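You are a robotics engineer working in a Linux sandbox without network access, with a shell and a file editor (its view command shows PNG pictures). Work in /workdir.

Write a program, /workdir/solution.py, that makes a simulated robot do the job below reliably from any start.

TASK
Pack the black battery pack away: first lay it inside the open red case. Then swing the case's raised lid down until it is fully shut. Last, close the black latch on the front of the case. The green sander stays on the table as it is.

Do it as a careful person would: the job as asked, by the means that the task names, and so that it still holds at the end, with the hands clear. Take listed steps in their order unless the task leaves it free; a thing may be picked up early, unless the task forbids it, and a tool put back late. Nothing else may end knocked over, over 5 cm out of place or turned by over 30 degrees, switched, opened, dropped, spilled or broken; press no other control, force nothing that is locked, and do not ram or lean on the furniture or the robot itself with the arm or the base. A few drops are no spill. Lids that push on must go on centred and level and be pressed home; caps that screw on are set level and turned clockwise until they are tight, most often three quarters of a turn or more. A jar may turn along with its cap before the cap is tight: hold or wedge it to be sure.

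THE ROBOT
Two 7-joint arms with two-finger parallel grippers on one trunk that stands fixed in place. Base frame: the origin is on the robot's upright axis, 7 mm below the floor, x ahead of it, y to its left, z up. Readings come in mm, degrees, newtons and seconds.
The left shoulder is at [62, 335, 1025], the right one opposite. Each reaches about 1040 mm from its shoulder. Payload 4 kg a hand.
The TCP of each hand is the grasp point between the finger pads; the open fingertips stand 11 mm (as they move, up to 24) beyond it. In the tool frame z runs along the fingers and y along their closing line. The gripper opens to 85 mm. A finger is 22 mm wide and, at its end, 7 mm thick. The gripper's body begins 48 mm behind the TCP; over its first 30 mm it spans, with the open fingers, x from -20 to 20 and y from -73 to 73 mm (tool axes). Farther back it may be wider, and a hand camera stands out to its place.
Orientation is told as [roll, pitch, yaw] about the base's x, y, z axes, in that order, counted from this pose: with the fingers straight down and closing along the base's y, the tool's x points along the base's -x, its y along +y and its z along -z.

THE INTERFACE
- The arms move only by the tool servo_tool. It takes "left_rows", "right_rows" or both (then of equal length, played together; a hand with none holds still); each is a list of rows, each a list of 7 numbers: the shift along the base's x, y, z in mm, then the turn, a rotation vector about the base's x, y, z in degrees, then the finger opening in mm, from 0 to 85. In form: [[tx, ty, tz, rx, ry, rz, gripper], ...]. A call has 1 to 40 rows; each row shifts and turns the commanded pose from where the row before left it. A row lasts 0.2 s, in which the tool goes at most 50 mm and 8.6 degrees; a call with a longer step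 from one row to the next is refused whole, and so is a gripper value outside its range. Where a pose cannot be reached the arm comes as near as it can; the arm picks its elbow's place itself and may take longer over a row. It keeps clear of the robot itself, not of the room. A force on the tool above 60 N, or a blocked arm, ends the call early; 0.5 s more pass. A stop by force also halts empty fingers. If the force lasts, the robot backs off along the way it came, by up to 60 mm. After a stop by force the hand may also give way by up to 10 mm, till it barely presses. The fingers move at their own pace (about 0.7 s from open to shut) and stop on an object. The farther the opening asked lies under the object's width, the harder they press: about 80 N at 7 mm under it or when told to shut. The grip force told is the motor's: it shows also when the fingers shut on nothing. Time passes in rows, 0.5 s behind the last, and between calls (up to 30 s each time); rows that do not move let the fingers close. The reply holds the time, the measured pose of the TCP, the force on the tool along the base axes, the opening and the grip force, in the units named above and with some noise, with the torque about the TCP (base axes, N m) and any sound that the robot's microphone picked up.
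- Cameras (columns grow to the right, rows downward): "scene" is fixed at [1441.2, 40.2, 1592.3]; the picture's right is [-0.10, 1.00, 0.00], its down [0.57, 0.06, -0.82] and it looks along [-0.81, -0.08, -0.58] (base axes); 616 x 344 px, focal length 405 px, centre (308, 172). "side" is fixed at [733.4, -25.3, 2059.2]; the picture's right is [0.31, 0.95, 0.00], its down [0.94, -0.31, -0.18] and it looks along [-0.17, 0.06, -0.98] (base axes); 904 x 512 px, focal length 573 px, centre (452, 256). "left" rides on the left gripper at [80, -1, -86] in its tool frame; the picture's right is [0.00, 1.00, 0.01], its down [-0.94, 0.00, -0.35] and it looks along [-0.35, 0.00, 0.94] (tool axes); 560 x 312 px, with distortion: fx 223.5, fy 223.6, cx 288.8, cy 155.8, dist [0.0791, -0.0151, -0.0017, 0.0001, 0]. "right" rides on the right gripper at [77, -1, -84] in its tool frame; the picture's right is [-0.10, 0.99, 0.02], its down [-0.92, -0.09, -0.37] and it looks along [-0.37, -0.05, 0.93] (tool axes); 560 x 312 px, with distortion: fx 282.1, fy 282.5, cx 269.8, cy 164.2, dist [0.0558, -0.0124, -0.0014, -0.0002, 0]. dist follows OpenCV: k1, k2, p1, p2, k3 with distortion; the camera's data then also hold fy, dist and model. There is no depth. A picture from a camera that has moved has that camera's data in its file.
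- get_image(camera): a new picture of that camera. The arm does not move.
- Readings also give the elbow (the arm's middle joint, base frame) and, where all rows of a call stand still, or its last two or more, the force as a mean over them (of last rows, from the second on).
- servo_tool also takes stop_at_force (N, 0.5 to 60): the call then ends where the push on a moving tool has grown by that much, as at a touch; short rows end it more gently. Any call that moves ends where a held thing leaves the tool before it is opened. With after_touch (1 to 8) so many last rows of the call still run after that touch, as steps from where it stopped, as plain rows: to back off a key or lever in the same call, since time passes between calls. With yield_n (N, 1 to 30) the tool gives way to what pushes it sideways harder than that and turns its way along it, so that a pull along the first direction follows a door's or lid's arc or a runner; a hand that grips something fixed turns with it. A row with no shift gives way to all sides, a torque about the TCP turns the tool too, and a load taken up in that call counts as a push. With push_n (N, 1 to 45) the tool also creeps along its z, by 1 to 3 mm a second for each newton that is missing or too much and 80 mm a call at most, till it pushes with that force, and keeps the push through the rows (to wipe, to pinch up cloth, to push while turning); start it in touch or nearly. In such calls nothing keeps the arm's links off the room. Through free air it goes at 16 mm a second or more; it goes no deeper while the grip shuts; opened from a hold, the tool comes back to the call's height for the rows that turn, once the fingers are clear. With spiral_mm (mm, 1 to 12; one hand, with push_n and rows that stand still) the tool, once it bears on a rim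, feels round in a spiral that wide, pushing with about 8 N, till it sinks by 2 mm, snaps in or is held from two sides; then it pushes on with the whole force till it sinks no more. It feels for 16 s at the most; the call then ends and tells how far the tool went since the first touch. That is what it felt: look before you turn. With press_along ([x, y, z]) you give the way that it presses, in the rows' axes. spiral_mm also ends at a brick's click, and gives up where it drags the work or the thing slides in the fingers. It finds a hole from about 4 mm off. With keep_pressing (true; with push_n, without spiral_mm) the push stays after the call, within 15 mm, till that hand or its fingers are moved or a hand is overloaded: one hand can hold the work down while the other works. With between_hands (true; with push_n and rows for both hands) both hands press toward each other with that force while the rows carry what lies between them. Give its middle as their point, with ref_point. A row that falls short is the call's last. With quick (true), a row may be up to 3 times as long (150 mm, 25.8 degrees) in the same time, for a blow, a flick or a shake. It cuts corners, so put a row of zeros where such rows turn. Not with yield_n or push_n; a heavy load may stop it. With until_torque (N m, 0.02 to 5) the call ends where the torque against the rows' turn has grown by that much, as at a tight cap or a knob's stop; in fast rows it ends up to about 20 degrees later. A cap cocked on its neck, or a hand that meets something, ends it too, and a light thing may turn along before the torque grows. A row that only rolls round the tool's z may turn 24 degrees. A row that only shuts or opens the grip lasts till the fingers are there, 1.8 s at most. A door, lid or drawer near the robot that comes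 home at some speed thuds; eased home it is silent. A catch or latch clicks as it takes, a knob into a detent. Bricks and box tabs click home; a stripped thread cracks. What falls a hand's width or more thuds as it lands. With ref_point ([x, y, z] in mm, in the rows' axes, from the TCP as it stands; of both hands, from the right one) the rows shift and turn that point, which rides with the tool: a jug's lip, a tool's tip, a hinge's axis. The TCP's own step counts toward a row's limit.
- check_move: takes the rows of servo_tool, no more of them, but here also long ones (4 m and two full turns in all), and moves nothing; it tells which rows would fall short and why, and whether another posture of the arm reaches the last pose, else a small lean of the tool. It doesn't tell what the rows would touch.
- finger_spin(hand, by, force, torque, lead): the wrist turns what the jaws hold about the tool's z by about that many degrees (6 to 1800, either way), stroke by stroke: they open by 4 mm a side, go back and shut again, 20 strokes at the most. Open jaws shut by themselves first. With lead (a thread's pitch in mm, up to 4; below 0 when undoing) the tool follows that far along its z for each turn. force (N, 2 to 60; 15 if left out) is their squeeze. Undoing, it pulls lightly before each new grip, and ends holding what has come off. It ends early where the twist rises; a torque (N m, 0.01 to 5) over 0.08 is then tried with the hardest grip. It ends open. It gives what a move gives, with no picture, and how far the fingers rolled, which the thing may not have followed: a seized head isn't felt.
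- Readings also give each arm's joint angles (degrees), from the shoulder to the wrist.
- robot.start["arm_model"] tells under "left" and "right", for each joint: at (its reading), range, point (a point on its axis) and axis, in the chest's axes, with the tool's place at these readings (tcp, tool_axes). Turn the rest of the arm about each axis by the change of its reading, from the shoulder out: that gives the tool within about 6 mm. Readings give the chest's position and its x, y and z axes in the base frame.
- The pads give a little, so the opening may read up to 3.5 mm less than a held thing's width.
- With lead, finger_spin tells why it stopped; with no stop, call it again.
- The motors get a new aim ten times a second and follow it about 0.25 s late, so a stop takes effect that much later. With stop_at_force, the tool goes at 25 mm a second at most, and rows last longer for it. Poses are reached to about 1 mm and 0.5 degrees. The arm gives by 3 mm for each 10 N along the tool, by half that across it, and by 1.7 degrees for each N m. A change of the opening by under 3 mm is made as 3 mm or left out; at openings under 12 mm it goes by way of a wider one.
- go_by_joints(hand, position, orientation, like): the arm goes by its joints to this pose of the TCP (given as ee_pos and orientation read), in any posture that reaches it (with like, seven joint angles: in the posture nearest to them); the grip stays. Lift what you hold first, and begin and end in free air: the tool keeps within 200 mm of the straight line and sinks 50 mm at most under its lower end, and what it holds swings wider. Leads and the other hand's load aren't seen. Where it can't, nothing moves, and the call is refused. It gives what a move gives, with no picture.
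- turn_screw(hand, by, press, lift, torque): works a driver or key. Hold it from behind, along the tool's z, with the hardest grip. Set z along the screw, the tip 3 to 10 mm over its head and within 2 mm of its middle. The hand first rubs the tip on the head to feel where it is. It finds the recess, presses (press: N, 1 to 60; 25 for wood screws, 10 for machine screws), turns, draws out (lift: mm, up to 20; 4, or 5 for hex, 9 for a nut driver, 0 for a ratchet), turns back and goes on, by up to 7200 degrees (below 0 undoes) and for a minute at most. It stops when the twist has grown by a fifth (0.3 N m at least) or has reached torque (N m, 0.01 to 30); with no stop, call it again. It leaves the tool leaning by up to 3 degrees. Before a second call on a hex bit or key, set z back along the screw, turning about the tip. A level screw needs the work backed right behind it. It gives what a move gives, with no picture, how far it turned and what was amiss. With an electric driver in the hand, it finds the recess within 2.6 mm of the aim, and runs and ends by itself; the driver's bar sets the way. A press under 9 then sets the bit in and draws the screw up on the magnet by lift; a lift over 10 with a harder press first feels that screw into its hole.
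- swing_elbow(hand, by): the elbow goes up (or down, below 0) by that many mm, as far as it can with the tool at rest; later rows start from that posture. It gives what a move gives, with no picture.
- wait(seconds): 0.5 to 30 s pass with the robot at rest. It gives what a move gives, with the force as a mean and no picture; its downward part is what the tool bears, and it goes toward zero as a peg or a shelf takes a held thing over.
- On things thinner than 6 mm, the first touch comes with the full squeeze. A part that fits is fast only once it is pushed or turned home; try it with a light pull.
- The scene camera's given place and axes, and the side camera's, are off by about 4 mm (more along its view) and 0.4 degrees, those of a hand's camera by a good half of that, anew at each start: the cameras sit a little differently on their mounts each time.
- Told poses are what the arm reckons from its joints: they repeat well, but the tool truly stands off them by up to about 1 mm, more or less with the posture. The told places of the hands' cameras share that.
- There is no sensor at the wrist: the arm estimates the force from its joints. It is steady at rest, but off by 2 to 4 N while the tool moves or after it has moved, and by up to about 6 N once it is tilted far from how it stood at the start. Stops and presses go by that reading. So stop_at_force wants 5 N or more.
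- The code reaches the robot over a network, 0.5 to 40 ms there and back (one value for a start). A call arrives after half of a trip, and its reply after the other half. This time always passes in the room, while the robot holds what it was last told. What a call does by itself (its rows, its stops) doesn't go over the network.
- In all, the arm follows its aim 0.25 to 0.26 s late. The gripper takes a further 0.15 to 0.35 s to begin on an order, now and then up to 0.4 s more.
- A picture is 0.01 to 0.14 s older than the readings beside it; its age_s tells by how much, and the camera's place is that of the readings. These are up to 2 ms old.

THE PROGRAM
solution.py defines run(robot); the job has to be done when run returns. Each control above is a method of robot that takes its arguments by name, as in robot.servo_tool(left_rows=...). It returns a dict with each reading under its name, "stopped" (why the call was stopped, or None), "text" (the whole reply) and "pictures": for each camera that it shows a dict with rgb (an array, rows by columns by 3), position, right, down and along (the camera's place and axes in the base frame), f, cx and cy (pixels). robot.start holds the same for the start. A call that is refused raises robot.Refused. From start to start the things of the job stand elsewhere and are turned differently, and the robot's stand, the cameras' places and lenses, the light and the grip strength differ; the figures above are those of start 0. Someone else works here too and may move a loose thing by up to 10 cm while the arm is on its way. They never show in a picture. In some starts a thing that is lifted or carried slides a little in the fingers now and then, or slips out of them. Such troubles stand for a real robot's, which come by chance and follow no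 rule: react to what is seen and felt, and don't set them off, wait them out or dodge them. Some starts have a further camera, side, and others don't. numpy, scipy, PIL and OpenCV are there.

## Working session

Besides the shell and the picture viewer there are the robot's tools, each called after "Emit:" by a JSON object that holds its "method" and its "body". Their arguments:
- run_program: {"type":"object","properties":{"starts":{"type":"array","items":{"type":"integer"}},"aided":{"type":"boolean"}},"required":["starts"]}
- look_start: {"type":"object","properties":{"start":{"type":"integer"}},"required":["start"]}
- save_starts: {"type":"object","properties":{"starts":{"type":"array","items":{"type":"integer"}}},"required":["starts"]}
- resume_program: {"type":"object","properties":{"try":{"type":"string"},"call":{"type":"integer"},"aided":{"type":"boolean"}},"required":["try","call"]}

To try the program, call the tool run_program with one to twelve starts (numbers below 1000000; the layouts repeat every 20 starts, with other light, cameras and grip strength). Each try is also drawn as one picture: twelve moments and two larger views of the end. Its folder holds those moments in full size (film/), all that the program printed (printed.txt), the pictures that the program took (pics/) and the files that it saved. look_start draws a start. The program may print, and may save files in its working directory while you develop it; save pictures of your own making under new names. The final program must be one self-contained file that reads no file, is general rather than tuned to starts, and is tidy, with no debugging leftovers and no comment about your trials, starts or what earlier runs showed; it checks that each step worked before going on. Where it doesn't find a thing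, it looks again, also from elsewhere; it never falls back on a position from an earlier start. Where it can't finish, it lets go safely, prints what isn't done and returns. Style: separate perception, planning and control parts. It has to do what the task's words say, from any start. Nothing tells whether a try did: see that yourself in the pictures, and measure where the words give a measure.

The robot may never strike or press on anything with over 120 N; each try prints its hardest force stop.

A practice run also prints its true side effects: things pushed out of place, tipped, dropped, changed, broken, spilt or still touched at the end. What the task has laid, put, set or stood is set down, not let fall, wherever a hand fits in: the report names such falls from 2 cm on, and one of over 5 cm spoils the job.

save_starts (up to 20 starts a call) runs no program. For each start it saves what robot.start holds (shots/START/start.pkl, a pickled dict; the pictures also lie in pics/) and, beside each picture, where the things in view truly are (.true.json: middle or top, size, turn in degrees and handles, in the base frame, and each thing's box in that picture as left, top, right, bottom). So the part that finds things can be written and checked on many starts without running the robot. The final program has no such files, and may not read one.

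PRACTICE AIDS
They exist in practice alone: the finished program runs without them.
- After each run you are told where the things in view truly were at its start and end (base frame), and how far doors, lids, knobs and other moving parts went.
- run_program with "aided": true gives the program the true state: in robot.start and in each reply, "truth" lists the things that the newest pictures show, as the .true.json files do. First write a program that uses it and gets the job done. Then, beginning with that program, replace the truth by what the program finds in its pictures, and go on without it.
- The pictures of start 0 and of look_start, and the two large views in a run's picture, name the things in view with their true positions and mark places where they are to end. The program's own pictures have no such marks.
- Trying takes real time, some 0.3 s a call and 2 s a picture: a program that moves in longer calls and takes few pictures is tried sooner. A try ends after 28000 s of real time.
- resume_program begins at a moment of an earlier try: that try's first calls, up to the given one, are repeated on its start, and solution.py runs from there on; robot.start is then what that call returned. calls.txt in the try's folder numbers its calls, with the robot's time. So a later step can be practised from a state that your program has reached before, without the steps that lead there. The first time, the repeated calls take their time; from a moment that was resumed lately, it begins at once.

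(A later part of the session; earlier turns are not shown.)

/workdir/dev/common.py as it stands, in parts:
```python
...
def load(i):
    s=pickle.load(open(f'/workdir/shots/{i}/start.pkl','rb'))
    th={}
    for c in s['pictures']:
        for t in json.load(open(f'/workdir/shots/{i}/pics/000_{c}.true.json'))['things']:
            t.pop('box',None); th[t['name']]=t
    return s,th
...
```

Emit:
{"method": "run_program", "body": {"starts": [394,415,436,457,478,499,501,522,544,565,587,608]}}

```text
start 394: the program ran to its end; ended at 123 s after 65 calls; force stops 0; side effects: none; picture: runs/016_start394/film.png
truly, at the start (base frame, mm): battery pack middle [383.0, -112.0, 759.0], turned 62.0 degrees; red router bit case top [841.0, -30.0, 742.0], turned 167.0 degrees; router bit case lid middle [796.0, -228.0, 923.0], turned to 105.0 degrees (shut 0.0, open 105.0); router bit case latch middle [767.0, 151.0, 782.0], turned to 80.0 degrees (shut 0.0, open 80.0)
truly, at the end (base frame, mm): battery pack middle [775.0, 19.0, 765.0], turned 158.0 degrees; red router bit case top [843.0, -29.0, 742.0], turned 169.0 degrees; router bit case lid middle [843.0, -29.0, 833.0], turned to -0.0 degrees (shut 0.0, open 105.0); router bit case latch middle [761.0, 132.0, 796.0], turned to 0.0 degrees (shut 0.0, open 80.0); detail sander switch middle [571.0, -17.0, 800.0], turned to -0.0 degrees (shut 0.0, open 36.0); detail sander pad middle [639.0, 27.0, 777.0], turned to 0.0 degrees (shut 0.0, open 360.0); detail sander middle [540.0, -42.0, 765.0], turned -55.0 degrees; router bit case middle [848.0, -7.0, 768.0], turned 169.0 degrees; timber batten middle [959.0, -304.0, 745.0], turned 162.0 degrees
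truly, parts that move: router bit case lid turns from 0 (shut) to 105 (open) degrees: 105 at the start, -0 to 105 on the way, -0 at the end; router bit case latch turns from 0 (shut) to 80 (open) degrees: 80 at the start, -0 to 80 on the way, 0 at the end; detail sander pad turns from 0 (shut) to 360 (open) degrees: 0 at the start, 0 to 0 on the way, 0 at the end; detail sander switch turns from 0 (shut) to 36 (open) degrees: -0 at the start, -0 to -0 on the way, -0 at the end
The battery pack is in the case, the lid is shut and the latch is closed.

start 415: the program ran to its end; ended at 123 s after 68 calls; force stops 0; side effects: none; picture: runs/016_start415/film.png
truly, at the start (base frame, mm): battery pack middle [401.0, -116.0, 805.0], turned -37.0 degrees; red router bit case top [848.0, 48.0, 786.0], turned 167.0 degrees; router bit case lid middle [799.0, -162.0, 979.0], turned to 105.0 degrees (shut 0.0, open 105.0); router bit case latch middle [771.0, 241.0, 829.0], turned to 80.0 degrees (shut 0.0, open 80.0); detail sander switch middle [563.0, 43.0, 848.0], turned to -0.0 degrees (shut 0.0, open 36.0)
truly, at the end (base frame, mm): red router bit case top [851.0, 49.0, 786.0], turned 168.0 degrees; router bit case lid middle [850.0, 50.0, 883.0], turned to -0.0 degrees (shut 0.0, open 105.0); router bit case latch middle [766.0, 222.0, 844.0], turned to 0.0 degrees (shut 0.0, open 80.0); detail sander switch middle [563.0, 43.0, 848.0], turned to -0.0 degrees (shut 0.0, open 36.0); detail sander middle [534.0, 13.0, 811.0], turned -48.0 degrees; detail sander pad middle [629.0, 99.0, 823.0], turned to 0.0 degrees (shut 0.0, open 360.0); router bit case middle [856.0, 74.0, 814.0], turned 168.0 degrees; timber batten middle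 [1011.0, -206.0, 790.0], turned 169.0 degrees
truly, parts that move: router bit case lid turns from 0 (shut) to 105 (open) degrees: 105 at the start, -0 to 105 on the way, -0 at the end; router bit case latch turns from 0 (shut) to 80 (open) degrees: 80 at the start, -0 to 80 on the way, 0 at the end; detail sander switch turns from 0 (shut) to 36 (open) degrees: -0 at the start, -0 to -0 on the way, -0 at the end; detail sander pad turns from 0 (shut) to 360 (open) degrees: 0 at the start, 0 to 0 on the way, 0 at the end
The battery pack is in the case, the lid is shut and the latch is closed.

start 436: the program ran to its end; ended at 113 s after 62 calls; force stops 0; side effects: none; picture: runs/016_start436/film.png
truly, at the start (base frame, mm): battery pack middle [374.0, -135.0, 723.0], turned 83.0 degrees; red router bit case top [795.0, -13.0, 706.0], turned 165.0 degrees; router bit case lid middle [744.0, -201.0, 880.0], turned to 105.0 degrees (shut 0.0, open 105.0); router bit case latch middle [732.0, 163.0, 745.0], turned to 80.0 degrees (shut 0.0, open 80.0); detail sander switch middle [536.0, 1.0, 762.0], turned to -0.0 degrees (shut 0.0, open 36.0)
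truly, at the end (base frame, mm): battery pack middle [734.0, 31.0, 729.0], turned 157.0 degrees; red router bit case top [796.0, -17.0, 706.0], turned 166.0 degrees; router bit case lid middle [796.0, -16.0, 794.0], turned to -0.0 degrees (shut 0.0, open 105.0); router bit case latch middle [727.0, 142.0, 759.0], turned to 0.0 degrees (shut 0.0, open 80.0); detail sander switch middle [536.0, 1.0, 762.0], turned to -0.0 degrees (shut 0.0, open 36.0); detail sander middle [507.0, -24.0, 729.0], turned -52.0 degrees; detail sander pad middle [598.0, 48.0, 740.0], turned to -0.0 degrees (shut 0.0, open 360.0); router bit case middle [802.0, 5.0, 731.0], turned 166.0 degrees; timber batten middle [924.0, -249.0, 710.0], turned 166.0 degrees
truly, parts that move: router bit case lid turns from 0 (shut) to 105 (open) degrees: 105 at the start, -0 to 105 on the way, -0 at the end; router bit case latch turns from 0 (shut) to 80 (open) degrees: 80 at the start, 0 to 80 on the way, 0 at the end; detail sander switch turns from 0 (shut) to 36 (open) degrees: -0 at the start, -0 to -0 on the way, -0 at the end; detail sander pad turns from 0 (shut) to 360 (open) degrees: -0 at the start, -0 to -0 on the way, -0 at the end
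The battery pack is in the case, the lid is shut and the latch is closed.

start 457: the program ran to its end; ended at 113 s after 60 calls; force stops 0; side effects: none; picture: runs/016_start457/film.png
truly, at the start (base frame, mm): battery pack middle [434.0, -143.0, 824.0], turned 89.0 degrees; red router bit case top [901.0, 26.0, 804.0], turned 176.0 degrees; router bit case lid middle [887.0, -196.0, 1003.0], turned to 105.0 degrees (shut 0.0, open 105.0); router bit case latch middle [789.0, 209.0, 848.0], turned to 80.0 degrees (shut 0.0, open 80.0)
truly, at the end (base frame, mm): battery pack middle [824.0, 61.0, 830.0], turned 162.0 degrees; red router bit case top [902.0, 19.0, 804.0], turned 177.0 degrees; router bit case lid middle [902.0, 19.0, 905.0], turned to -0.0 degrees (shut 0.0, open 105.0); router bit case latch middle [787.0, 180.0, 864.0], turned to -0.0 degrees (shut 0.0, open 80.0); detail sander pad middle [674.0, 80.0, 843.0], turned to 0.0 degrees (shut 0.0, open 360.0); detail sander switch middle [605.0, 24.0, 868.0], turned to -0.0 degrees (shut 0.0, open 36.0); detail sander middle [574.0, -6.0, 830.0], turned -50.0 degrees; router bit case middle [903.0, 44.0, 833.0], turned 177.0 degrees; timber batten middle [1061.0, -245.0, 808.0], turned 168.0 degrees
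truly, parts that move: router bit case lid turns from 0 (shut) to 105 (open) degrees: 105 at the start, -0 to 105 on the way, -0 at the end; router bit case latch turns from 0 (shut) to 80 (open) degrees: 80 at the start, -0 to 80 on the way, -0 at the end; detail sander switch turns from 0 (shut) to 36 (open) degrees: -0 at the start, -0 to -0 on the way, -0 at the end; detail sander pad turns from 0 (shut) to 360 (open) degrees: 0 at the start, 0 to 0 on the way, 0 at the end
The battery pack is in the case, the lid is shut and the latch is closed.

start 478: the program ran to its end; ended at 124 s after 74 calls; force stops 0; side effects: none; picture: runs/016_start478/film.png
truly, at the start (base frame, mm): battery pack middle [362.0, -121.0, 783.0], turned 102.0 degrees; red router bit case top [815.0, -14.0, 765.0], turned 171.0 degrees; router bit case lid middle [782.0, -226.0, 956.0], turned to 105.0 degrees (shut 0.0, open 105.0); router bit case latch middle [724.0, 172.0, 807.0], turned to 80.0 degrees (shut 0.0, open 80.0); detail sander switch middle [536.0, 19.0, 826.0], turned to -0.0 degrees (shut 0.0, open 36.0)
truly, at the end (base frame, mm): battery pack middle [741.0, 32.0, 789.0], turned 156.0 degrees; red router bit case top [815.0, -15.0, 765.0], turned 172.0 degrees; router bit case lid middle [815.0, -15.0, 861.0], turned to -0.0 degrees (shut 0.0, open 105.0); router bit case latch middle [721.0, 151.0, 823.0], turned to -0.0 degrees (shut 0.0, open 80.0); detail sander pad middle [607.0, 68.0, 802.0], turned to -0.4 degrees (shut 0.0, open 360.0); detail sander switch middle [537.0, 19.0, 826.0], turned to -0.0 degrees (shut 0.0, open 36.0); detail sander middle [504.0, -7.0, 789.0], turned -54.0 degrees; router bit case middle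 [819.0, 9.0, 792.0], turned 172.0 degrees; timber batten middle [950.0, -279.0, 768.0], turned 163.0 degrees
truly, parts that move: router bit case lid turns from 0 (shut) to 105 (open) degrees: 105 at the start, -0 to 105 on the way, -0 at the end; router bit case latch turns from 0 (shut) to 80 (open) degrees: 80 at the start, -0 to 80 on the way, -0 at the end; detail sander switch turns from 0 (shut) to 36 (open) degrees: -0 at the start, -0 to -0 on the way, -0 at the end; detail sander pad turns from 0 (shut) to 360 (open) degrees: -0.7 at the start, -0.7 to -0.3 on the way, -0.4 at the end
The battery pack is in the case, the lid is shut and the latch is closed.

start 499: the program ran to its end; ended at 118 s after 61 calls; force stops 0; side effects: none; picture: runs/016_start499/film.png
truly, at the start (base frame, mm): battery pack middle [351.0, -79.0, 746.0], turned 93.0 degrees; red router bit case top [766.0, 73.0, 729.0], turned 177.0 degrees; router bit case lid middle [756.0, -130.0, 911.0], turned to 105.0 degrees (shut 0.0, open 105.0); router bit case latch middle [661.0, 239.0, 769.0], turned to 80.0 degrees (shut 0.0, open 80.0); detail sander switch middle [499.0, 76.0, 787.0], turned to -0.0 degrees (shut 0.0, open 36.0); detail sander middle [471.0, 48.0, 752.0], turned -49.0 degrees
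truly, at the end (base frame, mm): battery pack middle [695.0, 104.0, 752.0], turned 161.0 degrees; red router bit case top [768.0, 68.0, 729.0], turned 178.0 degrees; router bit case lid middle [768.0, 69.0, 820.0], turned to -0.0 degrees (shut 0.0, open 105.0); router bit case latch middle [661.0, 215.0, 784.0], turned to 0.0 degrees (shut 0.0, open 80.0); detail sander pad middle [561.0, 129.0, 764.0], turned to -1.2 degrees (shut 0.0, open 360.0); detail sander switch middle [499.0, 76.0, 787.0], turned to -0.0 degrees (shut 0.0, open 36.0); detail sander middle [471.0, 48.0, 752.0], turned -49.0 degrees; router bit case middle [769.0, 92.0, 755.0], turned 178.0 degrees; timber batten middle [920.0, -164.0, 732.0], turned 169.0 degrees; timber stud middle [987.0, -239.0, 772.0], turned -5.0 degrees
truly, parts that move: router bit case lid turns from 0 (shut) to 105 (open) degrees: 105 at the start, -0 to 105 on the way, -0 at the end; router bit case latch turns from 0 (shut) to 80 (open) degrees: 80 at the start, -0 to 80 on the way, 0 at the end; detail sander switch turns from 0 (shut) to 36 (open) degrees: -0 at the start, -0 to -0 on the way, -0 at the end; detail sander pad turns from 0 (shut) to 360 (open) degrees: -1.3 at the start, -1.3 to -1.2 on the way, -1.2 at the end
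The battery pack is in the case, the lid is shut and the latch is closed.

start 501: the program ran to its end; ended at 116 s after 60 calls; force stops 0; side effects: none; picture: runs/016_start501/film.png
truly, at the start (base frame, mm): battery pack middle [352.0, -104.0, 724.0], turned -149.0 degrees; red router bit case top [802.0, 25.0, 707.0], turned 175.0 degrees; router bit case lid middle [785.0, -170.0, 881.0], turned to 105.0 degrees (shut 0.0, open 105.0); router bit case latch middle [708.0, 187.0, 745.0], turned to 80.0 degrees (shut 0.0, open 80.0)
truly, at the end (base frame, mm): battery pack middle [732.0, 54.0, 729.0], turned 159.0 degrees; red router bit case top [802.0, 19.0, 707.0], turned 176.0 degrees; router bit case lid middle [801.0, 20.0, 795.0], turned to -0.0 degrees (shut 0.0, open 105.0); router bit case latch middle [704.0, 164.0, 759.0], turned to 0.0 degrees (shut 0.0, open 80.0); detail sander pad middle [608.0, 86.0, 740.0], turned to 0.3 degrees (shut 0.0, open 360.0); detail sander switch middle [547.0, 38.0, 762.0], turned to -0.0 degrees (shut 0.0, open 36.0); detail sander middle [519.0, 12.0, 729.0], turned -51.0 degrees; router bit case middle [803.0, 42.0, 732.0], turned 176.0 degrees; timber batten middle [940.0, -208.0, 710.0], turned 166.0 degrees; timber stud middle [1005.0, -282.0, 746.0], turned -7.0 degrees
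truly, parts that move: router bit case lid turns from 0 (shut) to 105 (open) degrees: 105 at the start, -0 to 105 on the way, -0 at the end; router bit case latch turns from 0 (shut) to 80 (open) degrees: 80 at the start, -0 to 80 on the way, 0 at the end; detail sander switch turns from 0 (shut) to 36 (open) degrees: -0 at the start, -0 to -0 on the way, -0 at the end; detail sander pad turns from 0 (shut) to 360 (open) degrees: 0 at the start, 0 to 0.3 on the way, 0.3 at the end
The battery pack is in the case, the lid is shut and the latch is closed.

start 522: the program ran to its end; ended at 123 s after 68 calls; force stops 0; side effects: none; picture: runs/016_start522/film.png
truly, at the start (base frame, mm): battery pack middle [387.0, -159.0, 800.0], turned 3.0 degrees; red router bit case top [868.0, 29.0, 781.0], turned 173.0 degrees; router bit case lid middle [840.0, -185.0, 975.0], turned to 105.0 degrees (shut 0.0, open 105.0); router bit case latch middle [771.0, 214.0, 824.0], turned to 80.0 degrees (shut 0.0, open 80.0)
truly, at the end (base frame, mm): battery pack middle [793.0, 69.0, 806.0], turned -19.0 degrees; red router bit case top [871.0, 26.0, 781.0], turned 174.0 degrees; router bit case lid middle [870.0, 26.0, 879.0], turned to -0.0 degrees (shut 0.0, open 105.0); router bit case latch middle [769.0, 190.0, 840.0], turned to 0.0 degrees (shut 0.0, open 80.0); detail sander pad middle [637.0, 84.0, 819.0], turned to 0.0 degrees (shut 0.0, open 360.0); detail sander switch middle [571.0, 28.0, 843.0], turned to -0.0 degrees (shut 0.0, open 36.0); detail sander middle [540.0, -1.0, 806.0], turned -49.0 degrees; router bit case middle [873.0, 50.0, 809.0], turned 174.0 degrees; timber batten middle [1016.0, -228.0, 785.0], turned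 168.0 degrees
truly, parts that move: router bit case lid turns from 0 (shut) to 105 (open) degrees: 105 at the start, -0 to 105 on the way, -0 at the end; router bit case latch turns from 0 (shut) to 80 (open) degrees: 80 at the start, -0 to 80 on the way, 0 at the end; detail sander pad turns from 0 (shut) to 360 (open) degrees: 0 at the start, 0 to 0 on the way, 0 at the end; detail sander switch turns from 0 (shut) to 36 (open) degrees: -0 at the start, -0 to -0 on the way, -0 at the end
The battery pack is in the case, the lid is shut and the latch is closed.

start 544: the program ran to its end; ended at 113 s after 61 calls; force stops 0; side effects: none; picture: runs/016_start544/film.png
truly, at the start (base frame, mm): battery pack middle [392.0, -40.0, 743.0], turned 103.0 degrees; red router bit case top [830.0, 79.0, 725.0], turned 169.0 degrees; router bit case lid middle [791.0, -120.0, 906.0], turned to 105.0 degrees (shut 0.0, open 105.0); router bit case latch middle [751.0, 257.0, 765.0], turned to 80.0 degrees (shut 0.0, open 80.0)
truly, at the end (base frame, mm): battery pack middle [751.0, 126.0, 749.0], turned 164.0 degrees; red router bit case top [830.0, 76.0, 725.0], turned 169.0 degrees; router bit case lid middle [830.0, 77.0, 817.0], turned to -0.0 degrees (shut 0.0, open 105.0); router bit case latch middle [747.0, 237.0, 780.0], turned to 0.0 degrees (shut 0.0, open 80.0); detail sander switch middle [565.0, 86.0, 783.0], turned to -0.0 degrees (shut 0.0, open 36.0); detail sander pad middle [626.0, 139.0, 760.0], turned to 0.0 degrees (shut 0.0, open 360.0); detail sander middle [537.0, 58.0, 749.0], turned -48.0 degrees; router bit case middle [834.0, 99.0, 752.0], turned 169.0 degrees; timber batten middle [987.0, -146.0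, 729.0], turned 170.0 degrees
truly, parts that move: router bit case lid turns from 0 (shut) to 105 (open) degrees: 105 at the start, -0 to 105 on the way, -0 at the end; router bit case latch turns from 0 (shut) to 80 (open) degrees: 80 at the start, -0 to 80 on the way, 0 at the end; detail sander switch turns from 0 (shut) to 36 (open) degrees: -0 at the start, -0 to -0 on the way, -0 at the end; detail sander pad turns from 0 (shut) to 360 (open) degrees: 0 at the start, 0 to 0 on the way, 0 at the end
The battery pack is in the case, the lid is shut and the latch is closed.

start 565: the program ran to its end; ended at 116 s after 58 calls; force stops 0; side effects: none; picture: runs/016_start565/film.png
truly, at the start (base frame, mm): battery pack middle [382.0, -100.0, 819.0], turned -99.0 degrees; red router bit case top [884.0, -38.0, 800.0], turned 166.0 degrees; router bit case lid middle [831.0, -253.0, 997.0], turned to 105.0 degrees (shut 0.0, open 105.0); router bit case latch middle [807.0, 161.0, 843.0], turned to 80.0 degrees (shut 0.0, open 80.0)
truly, at the end (base frame, mm): red router bit case top [884.0, -39.0, 800.0], turned 166.0 degrees; router bit case lid middle [884.0, -38.0, 899.0], turned to -0.0 degrees (shut 0.0, open 105.0); router bit case latch middle [803.0, 142.0, 859.0], turned to 0.0 degrees (shut 0.0, open 80.0); detail sander switch middle [592.0, -8.0, 863.0], turned to -0.0 degrees (shut 0.0, open 36.0); detail sander pad middle [668.0, 39.0, 838.0], turned to 0.0 degrees (shut 0.0, open 360.0); detail sander middle [557.0, -33.0, 825.0], turned -57.0 degrees; router bit case middle [890.0, -14.0, 828.0], turned 166.0 degrees; timber batten middle [1006.0, -333.0, 804.0], turned 160.0 degrees
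truly, parts that move: router bit case lid turns from 0 (shut) to 105 (open) degrees: 105 at the start, -0 to 105 on the way, -0 at the end; router bit case latch turns from 0 (shut) to 80 (open) degrees: 80 at the start, -0 to 80 on the way, 0 at the end; detail sander switch turns from 0 (shut) to 36 (open) degrees: -0 at the start, -0 to -0 on the way, -0 at the end; detail sander pad turns from 0 (shut) to 360 (open) degrees: 0 at the start, 0 to 0 on the way, 0 at the end
The battery pack is in the case, the lid is shut and the latch is closed.

start 587: the program ran to its end; ended at 109 s after 60 calls; force stops 0; side effects: none; picture: runs/016_start587/film.png
truly, at the start (base frame, mm): battery pack middle [430.0, -126.0, 745.0], turned 174.0 degrees; red router bit case top [827.0, -14.0, 728.0], turned 170.0 degrees; router bit case lid middle [791.0, -215.0, 910.0], turned to 105.0 degrees (shut 0.0, open 105.0); router bit case latch middle [745.0, 164.0, 768.0], turned to 80.0 degrees (shut 0.0, open 80.0)
truly, at the end (base frame, mm): battery pack middle [764.0, 25.0, 751.0], turned 157.0 degrees; red router bit case top [827.0, -20.0, 728.0], turned 171.0 degrees; router bit case lid middle [827.0, -20.0, 819.0], turned to -0.0 degrees (shut 0.0, open 105.0); router bit case latch middle [740.0, 139.0, 783.0], turned to 0.0 degrees (shut 0.0, open 80.0); detail sander pad middle [632.0, 68.0, 763.0], turned to -1.0 degrees (shut 0.0, open 360.0); detail sander switch middle [563.0, 24.0, 786.0], turned to -0.0 degrees (shut 0.0, open 36.0); detail sander middle [531.0, 0.0, 751.0], turned -56.0 degrees; router bit case middle [831.0, 3.0, 754.0], turned 171.0 degrees; timber batten middle [949.0, -270.0, 731.0], turned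 161.0 degrees; timber stud middle [1007.0, -350.0, 771.0], turned -12.0 degrees
truly, parts that move: router bit case lid turns from 0 (shut) to 105 (open) degrees: 105 at the start, -0 to 105 on the way, -0 at the end; router bit case latch turns from 0 (shut) to 80 (open) degrees: 80 at the start, 0 to 80 on the way, 0 at the end; detail sander switch turns from 0 (shut) to 36 (open) degrees: -0 at the start, -0 to -0 on the way, -0 at the end; detail sander pad turns from 0 (shut) to 360 (open) degrees: -1 at the start, -1 to -1 on the way, -1 at the end
The battery pack is in the case, the lid is shut and the latch is closed.

start 608: the program ran to its end; ended at 114 s after 60 calls; force stops 0; side effects: none; picture: runs/016_start608/film.png
truly, at the start (base frame, mm): battery pack middle [333.0, -171.0, 802.0], turned 92.0 degrees; red router bit case top [824.0, -56.0, 784.0], turned 167.0 degrees; router bit case lid middle [774.0, -266.0, 977.0], turned to 105.0 degrees (shut 0.0, open 105.0); router bit case latch middle [747.0, 137.0, 826.0], turned to 80.0 degrees (shut 0.0, open 80.0); detail sander switch middle [537.0, -40.0, 845.0], turned to -0.0 degrees (shut 0.0, open 36.0)
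truly, at the end (base frame, mm): battery pack middle [754.0, -6.0, 808.0], turned 154.0 degrees; red router bit case top [824.0, -60.0, 784.0], turned 167.0 degrees; router bit case lid middle [823.0, -59.0, 881.0], turned to -0.0 degrees (shut 0.0, open 105.0); router bit case latch middle [740.0, 115.0, 842.0], turned to 0.0 degrees (shut 0.0, open 80.0); detail sander switch middle [537.0, -40.0, 845.0], turned to -0.0 degrees (shut 0.0, open 36.0); detail sander pad middle [609.0, 8.0, 821.0], turned to 0.0 degrees (shut 0.0, open 360.0); detail sander middle [504.0, -66.0, 808.0], turned -55.0 degrees; router bit case middle [829.0, -35.0, 812.0], turned 167.0 degrees; timber batten middle [952.0, -344.0, 788.0], turned 162.0 degrees
truly, parts that move: router bit case lid turns from 0 (shut) to 105 (open) degrees: 105 at the start, -0 to 105 on the way, -0 at the end; router bit case latch turns from 0 (shut) to 80 (open) degrees: 80 at the start, 0 to 80 on the way, 0 at the end; detail sander switch turns from 0 (shut) to 36 (open) degrees: -0 at the start, -0 to -0 on the way, -0 at the end; detail sander pad turns from 0 (shut) to 360 (open) degrees: 0 at the start, 0 to 0 on the way, 0 at the end
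The battery pack is in the case, the lid is shut and the latch is closed.
```

```bash
cd /workdir && python dev/dig.py 016 2>&1; ls runs/016_start415 runs/016_start415/film
```

```text
016_start394 L h [-118 off 0 ov 37/63] down60 L swing_lid:stop swing_l:thud lid0.2 lid0.6 latch(-112.1,56.7) squeeze:click lid0.4 latch(-111.2,-4.0) lid0.1 squeeze 7 33N
016_start415 L h h [-37 off 29 ov 24/67] down59 L swing_lid:stop swing_l:thud lid0.7 lid-0.3 latch(-118.6,57.9) squeeze:click lid-0.3 latch(-117.9,-4.5) lid0.7 squeeze 7 36N
016_start436 L h [-97 off 0 ov 38/61] down61 L swing_lid:stop swing_l:thud lid0.5 lid0.5 latch(-108.4,58.2) squeeze:click lid0.2 latch(-106.7,-2.7) lid0.4 squeeze 4 17N
016_start457 L h [-92 off 0 ov 40/71] down61 L swing_lid:stop swing_l:thud lid-0.1 lid0.7 latch(-125.3,39.7) work_la:click lid-0.0 latch(-124.6,-1.6) lid-0.4 squeeze 0 0N
016_start478 L h h h [-78 off 0 ov 24/66 STOP@43] h [-78 off 0 ov 24/66] down61 L swing_lid:stop swing_l:thud lid0.2 lid-0.3 latch(-116.3,82.1) squeeze:click lid-0.8 latch(-115.9,-4.1) lid-0.0 squeeze 2 11N
016_start499 L h [-87 off 0 ov 38/64] down61 L swing_lid:stop swing_l:thud swing_lid:J[-13.0, 69.0, -40.0, 145.0, 1.0, -94.0, -39.0] lid0.7 lid0.4 latch(-110.1,81.2) squeeze:click lid0.3 latch(-112.0,-5.0) lid0.3 squeeze 3 10N
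016_start501 L h [31 off 0 ov 38/61] down60 L swing_lid:stop swing_l:thud lid0.7 lid2.6 latch(-107.7,78.9) squeeze:click lid1.3 latch(-108.7,-3.5) lid-0.1 squeeze 2 7N
016_start522 L h h [3 off 0 ov 39/66] down61 L swing_lid:stop swing_l:thud lid0.3 lid0.2 latch(-120.9,58.1) squeeze:click lid0.4 latch(-119.8,-0.0) lid0.2 squeeze 7 35N
016_start544 L h [-77 off 15 ov 32/63] down62 L swing_lid:stop swing_l:thud lid0.5 lid0.3 latch(-111.7,78.7) work_latch:F9 squeeze:click lid0.2 latch(-111.2,-3.0) lid0.4 squeeze 3 14N
016_start565 L h [-99 off 13 ov 37/67] down60 L swing_lid:stop swing_l:thud lid0.2 lid0.2 latch(-123.0,58.1) work_la:click lid0.4 latch(-121.3,-5.5) lid0.2 squeeze 0 0N
016_start587 L h [-5 off -4 ov 38/65] down60 L swing_lid:stop swing_l:thud lid0.4 lid0.9 latch(-113.1,79.8) squeeze:click lid0.6 latch(-113.0,-5.8) lid0.1 squeeze 2 9N
016_start608 L h [-88 off 0 ov 39/66] down61 L swing_lid:stop swing_l:thud lid0.3 lid0.1 latch(-120.0,57.0) squeeze:click lid0.1 latch(-118.5,-5.9) lid0.1 squeeze 2 10N
runs/016_start415:
calls.txt
data.pkl
film
film.png
log.txt
pics
printed.txt
solution.py

runs/016_start415/film:
00_0s.png
01_19s.png
02_24s.png
03_35s.png
04_43s.png
05_56s.png
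06_66s.png
07_79s.png
08_93s.png
09_106s.png
10_112s.png
11_123s.png
```

View /workdir/runs/016_start415/film.png

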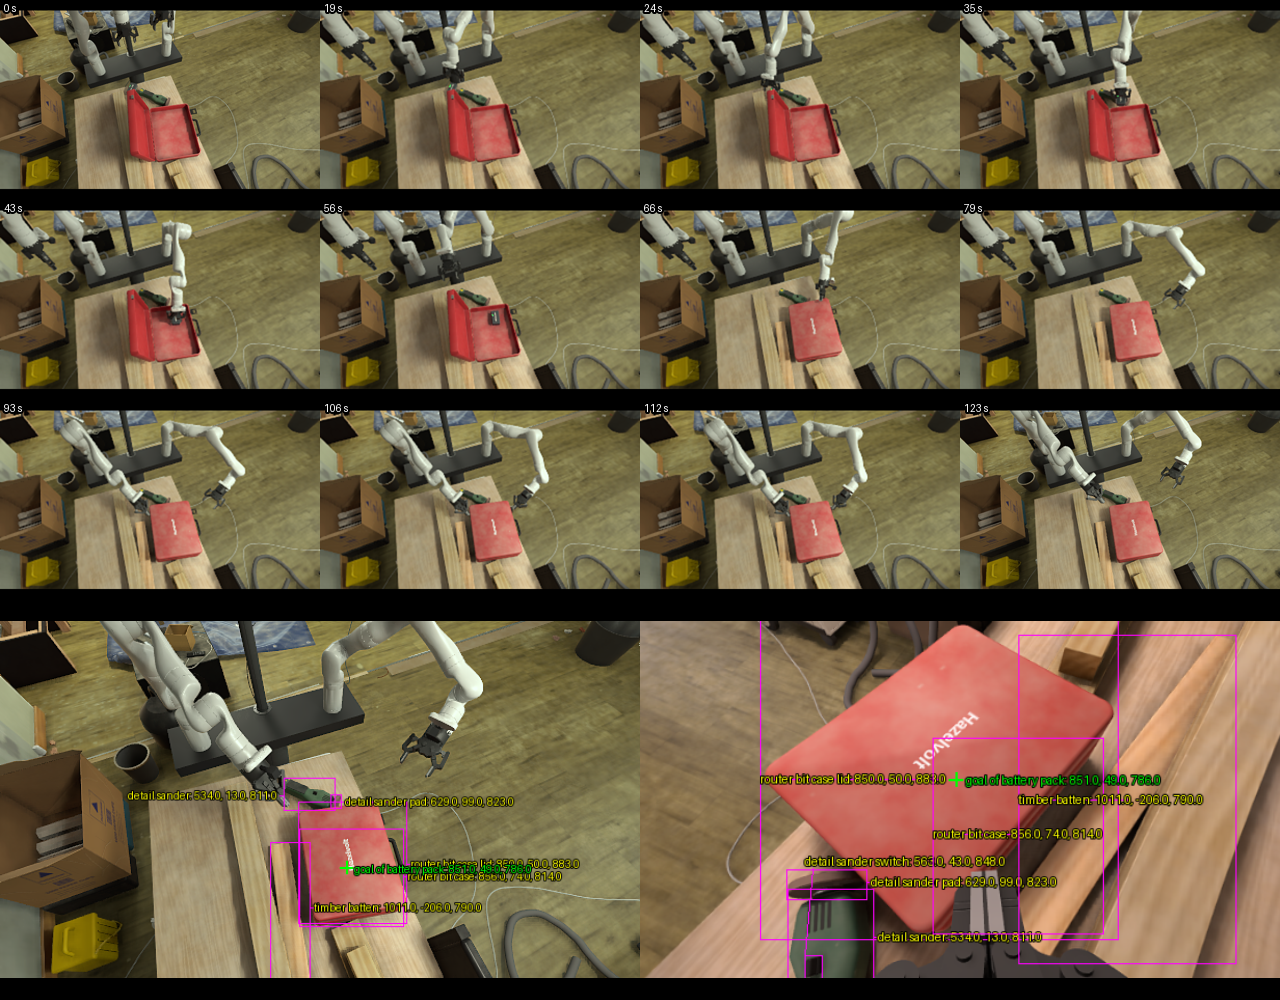

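```bash
cd /workdir && ls shots/0 shots/0/pics && python - <<'E'
import json,glob
for s in (0,5,13):
    f=glob.glob(f'shots/{s}/pics/*scene*.true.json')[0]
    d=json.load(open(f))
    for t in (d if isinstance(d,list) else d.get('things',d)):
        if 'case' in t['name'] or 'pack' in t['name']: print(s,t)
E
grep -n "swing_lid" runs/016_start499/log.txt | cut -c1-200
```

```text
shots/0:
pics
start.pkl

shots/0/pics:
000_left.json
000_left.png
000_left.true.json
000_right.json
000_right.png
000_right.true.json
000_scene.json
000_scene.png
000_scene.true.json
000_side.json
000_side.png
000_side.true.json
0 {'name': 'battery pack', 'centre': [374.0, -107.0, 812.0], 'size': [104.0, 58.0, 50.0], 'yaw': 79.0, 'tilt': 0, 'foot_top_z': [787.0, 837.0], 'box': [280, 163, 315, 187]}
0 {'name': 'red router bit case', 'top': [866.0, -11.0, 793.0], 'size': [333.0, 250.0], 'yaw': 168.0}
0 {'name': 'router bit case lid', 'centre': [822.0, -225.0, 988.0], 'handles': [[819.0, -243.0, 1133.0]], 'moves': 'turns', 'axis': [0.98, -0.2, 0.0], 'pivot': [837.0, -154.0, 856.0], 'now': 105.0, 'shut_open': [0.0, 105.0], 'box': [132, 130, 279, 343]}
0 {'name': 'router bit case latch', 'centre': [783.0, 181.0, 836.0], 'handles': [[788.0, 203.0, 839.0]], 'moves': 'turns', 'axis': [-0.98, 0.2, 0.0], 'pivot': [780.0, 163.0, 833.0], 'now': 80.0, 'shut_open': [0.0, 80.0], 'box': [386, 267, 409, 285]}
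5 {'name': 'battery pack', 'centre': [382.0, -100.0, 819.0], 'size': [106.0, 59.0, 51.0], 'yaw': -99.0, 'tilt': 0, 'foot_top_z': [793.0, 844.0], 'box': [343, 150, 378, 184]}
5 {'name': 'red router bit case', 'top': [884.0, -38.0, 800.0], 'size': [339.0, 254.0], 'yaw': 166.0}
5 {'name': 'router bit case lid', 'centre': [831.0, -253.0, 997.0], 'handles': [[827.0, -272.0, 1145.0]], 'moves': 'turns', 'axis': [0.97, -0.24, 0.0], 'pivot': [849.0, -182.0, 863.0], 'now': 105.0, 'shut_open': [0.0, 105.0], 'box': [106, 100, 283, 251]}
5 {'name': 'router bit case latch', 'centre': [807.0, 161.0, 843.0], 'handles': [[813.0, 183.0, 846.0]], 'moves': 'turns', 'axis': [-0.97, 0.24, 0.0], 'pivot': [803.0, 142.0, 840.0], 'now': 80.0, 'shut_open': [0.0, 80.0], 'box': [308, 295, 334, 320]}
13 {'name': 'battery pack', 'centre': [318.0, -147.0, 738.0], 'size': [96.0, 54.0, 46.0], 'yaw': -78.0, 'tilt': 0, 'foot_top_z': [715.0, 761.0], 'box': [293, 139, 321, 158]}
13 {'name': 'red router bit case', 'top': [750.0, -122.0, 721.0], 'size': [307.0, 230.0], 'yaw': 157.0}
13 {'name': 'router bit case lid', 'centre': [672.0, -307.0, 900.0], 'handles': [[666.0, -323.0, 1034.0]], 'moves': 'turns', 'axis': [0.92, -0.39, 0.0], 'pivot': [698.0, -246.0, 778.0], 'now': 105.0, 'shut_open': [0.0, 105.0], 'box': [172, 113, 291, 272]}
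13 {'name': 'router bit case latch', 'centre': [710.0, 66.0, 760.0], 'handles': [[718.0, 85.0, 763.0]], 'moves': 'turns', 'axis': [-0.92, 0.39, 0.0], 'pivot': [703.0, 50.0, 757.0], 'now': 80.0, 'shut_open': [0.0, 80.0], 'box': [367, 229, 386, 244]}
44:swing_lid<shut_lid L 50.7 [ 598.4  131.5 1093.5] F [0.9 0.2 1.7] gap 84.8 J [  6   9 -16 107  10  16  -9]     
45:swing_lid<shut_lid L 51.5 [ 598.2  131.4 1093.4] F [1.2 0.5 1.8] gap 84.8 J [  6   9 -16 107  10  16  -9]     
46:  pic 13 left update_case<swing_lid
48:swing_lid<shut_lid L 56.4 [ 492.8 -140.1 1033.8] F [1.8 0.1 1.7] gap 80.0 J [ 78  37   9  98 -95 -57  64]     
49:  pic 14 left update_case<swing_lid
51:swing_lid<shut_lid L 59.0 [ 550.3 -139.1 1010.8] F [ 2.9 -1.7 -0.1] gap 80.0 J [ 73  41  11  94 -90 -51  63]     
52:swing_lid<shut_lid L 61.3 [ 588.4 -142.1  996.3] F [3.2 0.8 1.7] gap 80.0 J [ 69  44  11  91 -89 -48  62] 8    
53:swing_lid<shut_lid L 66.0 [611.8 159.6 853.2] F [ 2.8 -2.2 -1.5] gap 80.0 J [ 11  56  -5 136   4 -82 -73]     
54:swing_lid<shut_lid L 66.9 [606.6 163.5 841.6] F [1.7 0.6 0.6] gap 80.0 J [ 11  59  -4 136   4 -85 -73]     
55:swing_lid<shut_lid L 69.7 [605.5 165.6 830. ] F [0.7 2.2 2.8] gap 80.8 J [ 10  60  -4 136   5 -86 -72] 6 STOP row 11 (left hand): the force on the tool changed by as muc   
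56:swing_lid<shut_lid L 73.0 [581.5 165.2 824.1] F [2.6 0.8 1.6] gap 80.0 J [ 11  63  -5 139   4 -92 -71]   thud  
57:swing_lid<shut_lid L 75.4 [555.8 167.7 860.3] F [ 2.9 -0.6 -0.9] gap 80.0 J [-13  69 -40 145   1 -94 -39]     
```

```bash
cd /workdir && cat src/*.py > /tmp/final.py && (python -m pyflakes /tmp/final.py 2>&1 | head; python -m pycodestyle --max-line-length=120 /tmp/final.py 2>&1 | head) ; awk 'length>120{print FILENAME": "FNR": "length}' /tmp/final.py; python - <<'E'
import ast,re,collections
src=open('/tmp/final.py').read()
tree=ast.parse(src)
names=set()
for n in ast.walk(tree):
    if isinstance(n,(ast.FunctionDef,ast.ClassDef)): names.add(n.name)
    if isinstance(n,(ast.Import,ast.ImportFrom)):
        for a in n.names: names.add(a.asname or a.name)
for n in tree.body:
    if isinstance(n,ast.Assign):
        for t in n.targets:
            for x in ast.walk(t):
                if isinstance(x,ast.Name): names.add(x.id)
for nm in sorted(names):
    c=len(re.findall(r'\b'+nm+r'\b',src))
    if c<2: print('unused',nm)
# unused locals / args
for f in ast.walk(tree):
    if isinstance(f,ast.FunctionDef):
        st={x.id for x in ast.walk(f) if isinstance(x,ast.Name) and isinstance(x.ctx,ast.Store)}|{a.arg for a in f.args.args}
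        ld={x.id for x in ast.walk(f) if isinstance(x,ast.Name) and isinstance(x.ctx,ast.Load)}
        u=st-ld-{'_','self'}
        if u: print(f.name,u)
print(re.findall(r'open\(|pickle|print\(',src))
E
tail -c 300 /tmp/final.py | cat -A | tail -5; sed -n 385,425p /tmp/final.py
```

```text
python3.13: No module named pyflakes
python3.13: No module named pycodestyle
['print(', 'print(']
        with suppress(Unfinished, robot.Refused):$
            job.let_go()$
        print(f"Stopped: {reason}. Not done: {'; '.join(name for _, name in steps)}.")$
    else:$
        print("The battery pack is in the case, the lid is shut and the latch is closed.")$
            line = view.tool.to_base(np.linspace(first, last, 8))
            pixels = view.project(line)
            normal = normals_of(pixels[-1] - pixels[0])
            normal *= np.sign(normal @ (view.project(view.tool.to_base(first + brighter)) - pixels[0]))
            moved = view.to_pixels(view.to_camera(line) - shifts[:, None])
            step = sample(view.darkness, moved - normal) - sample(view.darkness, moved + normal)
            score += (np.tanh(step / 0.3) * np.all(moved < view.size - 3, axis=-1)).mean(axis=1)
    return shifts[np.argmax(score / len(views) - 0.01 * (shifts ** 2).sum(axis=1))]


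class EdgeMatches(NamedTuple):
    """Points on a model's silhouette, each between two vertices, and the edges seen near them."""
    first: np.ndarray
    second: np.ndarray
    share: np.ndarray
    normals: np.ndarray
    found: np.ndarray
    sought: int

    def misfit(self, view, vertices):
        points = vertices[self.first] + self.share[:, None] * (vertices[self.second] - vertices[self.first])
        return ((view.project(points) - self.found) * self.normals).sum(axis=1)


def silhouette_points(view, solids, spacing=5):
    """Evenly spread points on the solids' joint silhouette: vertex pairs and shares."""
    rows, start = [], 0
    for solid in solids:
        seen = view.to_camera(solid)
        flat = (seen[:, :2] / np.maximum(seen[:, 2:], 10)).astype(np.float32)
        ring = cv2.convexHull(flat, returnPoints=False)[:, 0]
        others = view.paint([other for other in solids if other is not solid])
        others = cv2.dilate(others, np.ones((9, 9), np.uint8)).astype(np.float32)
        for a, b in zip(ring, np.roll(ring, -1)):
            count = int(min(round(np.linalg.norm(flat[a] - flat[b]) * view.focal[0] / spacing), 150))
            if count and min(seen[a, 2], seen[b, 2]) > 20:
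                shares = (np.arange(count) + 0.5) / count
                free = sample(others, view.project(solid[a] + shares[:, None] * (solid[b] - solid[a]))) < 0.5
                rows += [(start + a, start + b, share) for share in shares[free]]
        start += len(solid)
    rows = np.array(rows).reshape(-1, 3)
```

```bash
cd /workdir && cat src/*.py > solution.py && python -c "import solution; print(solution.run)" && rm -rf __pycache__ && wc -l solution.py && grep -c "dev shim" solution.py
```

```text
<function run at 0x7fc970f3a700>
1458 solution.py
0
```

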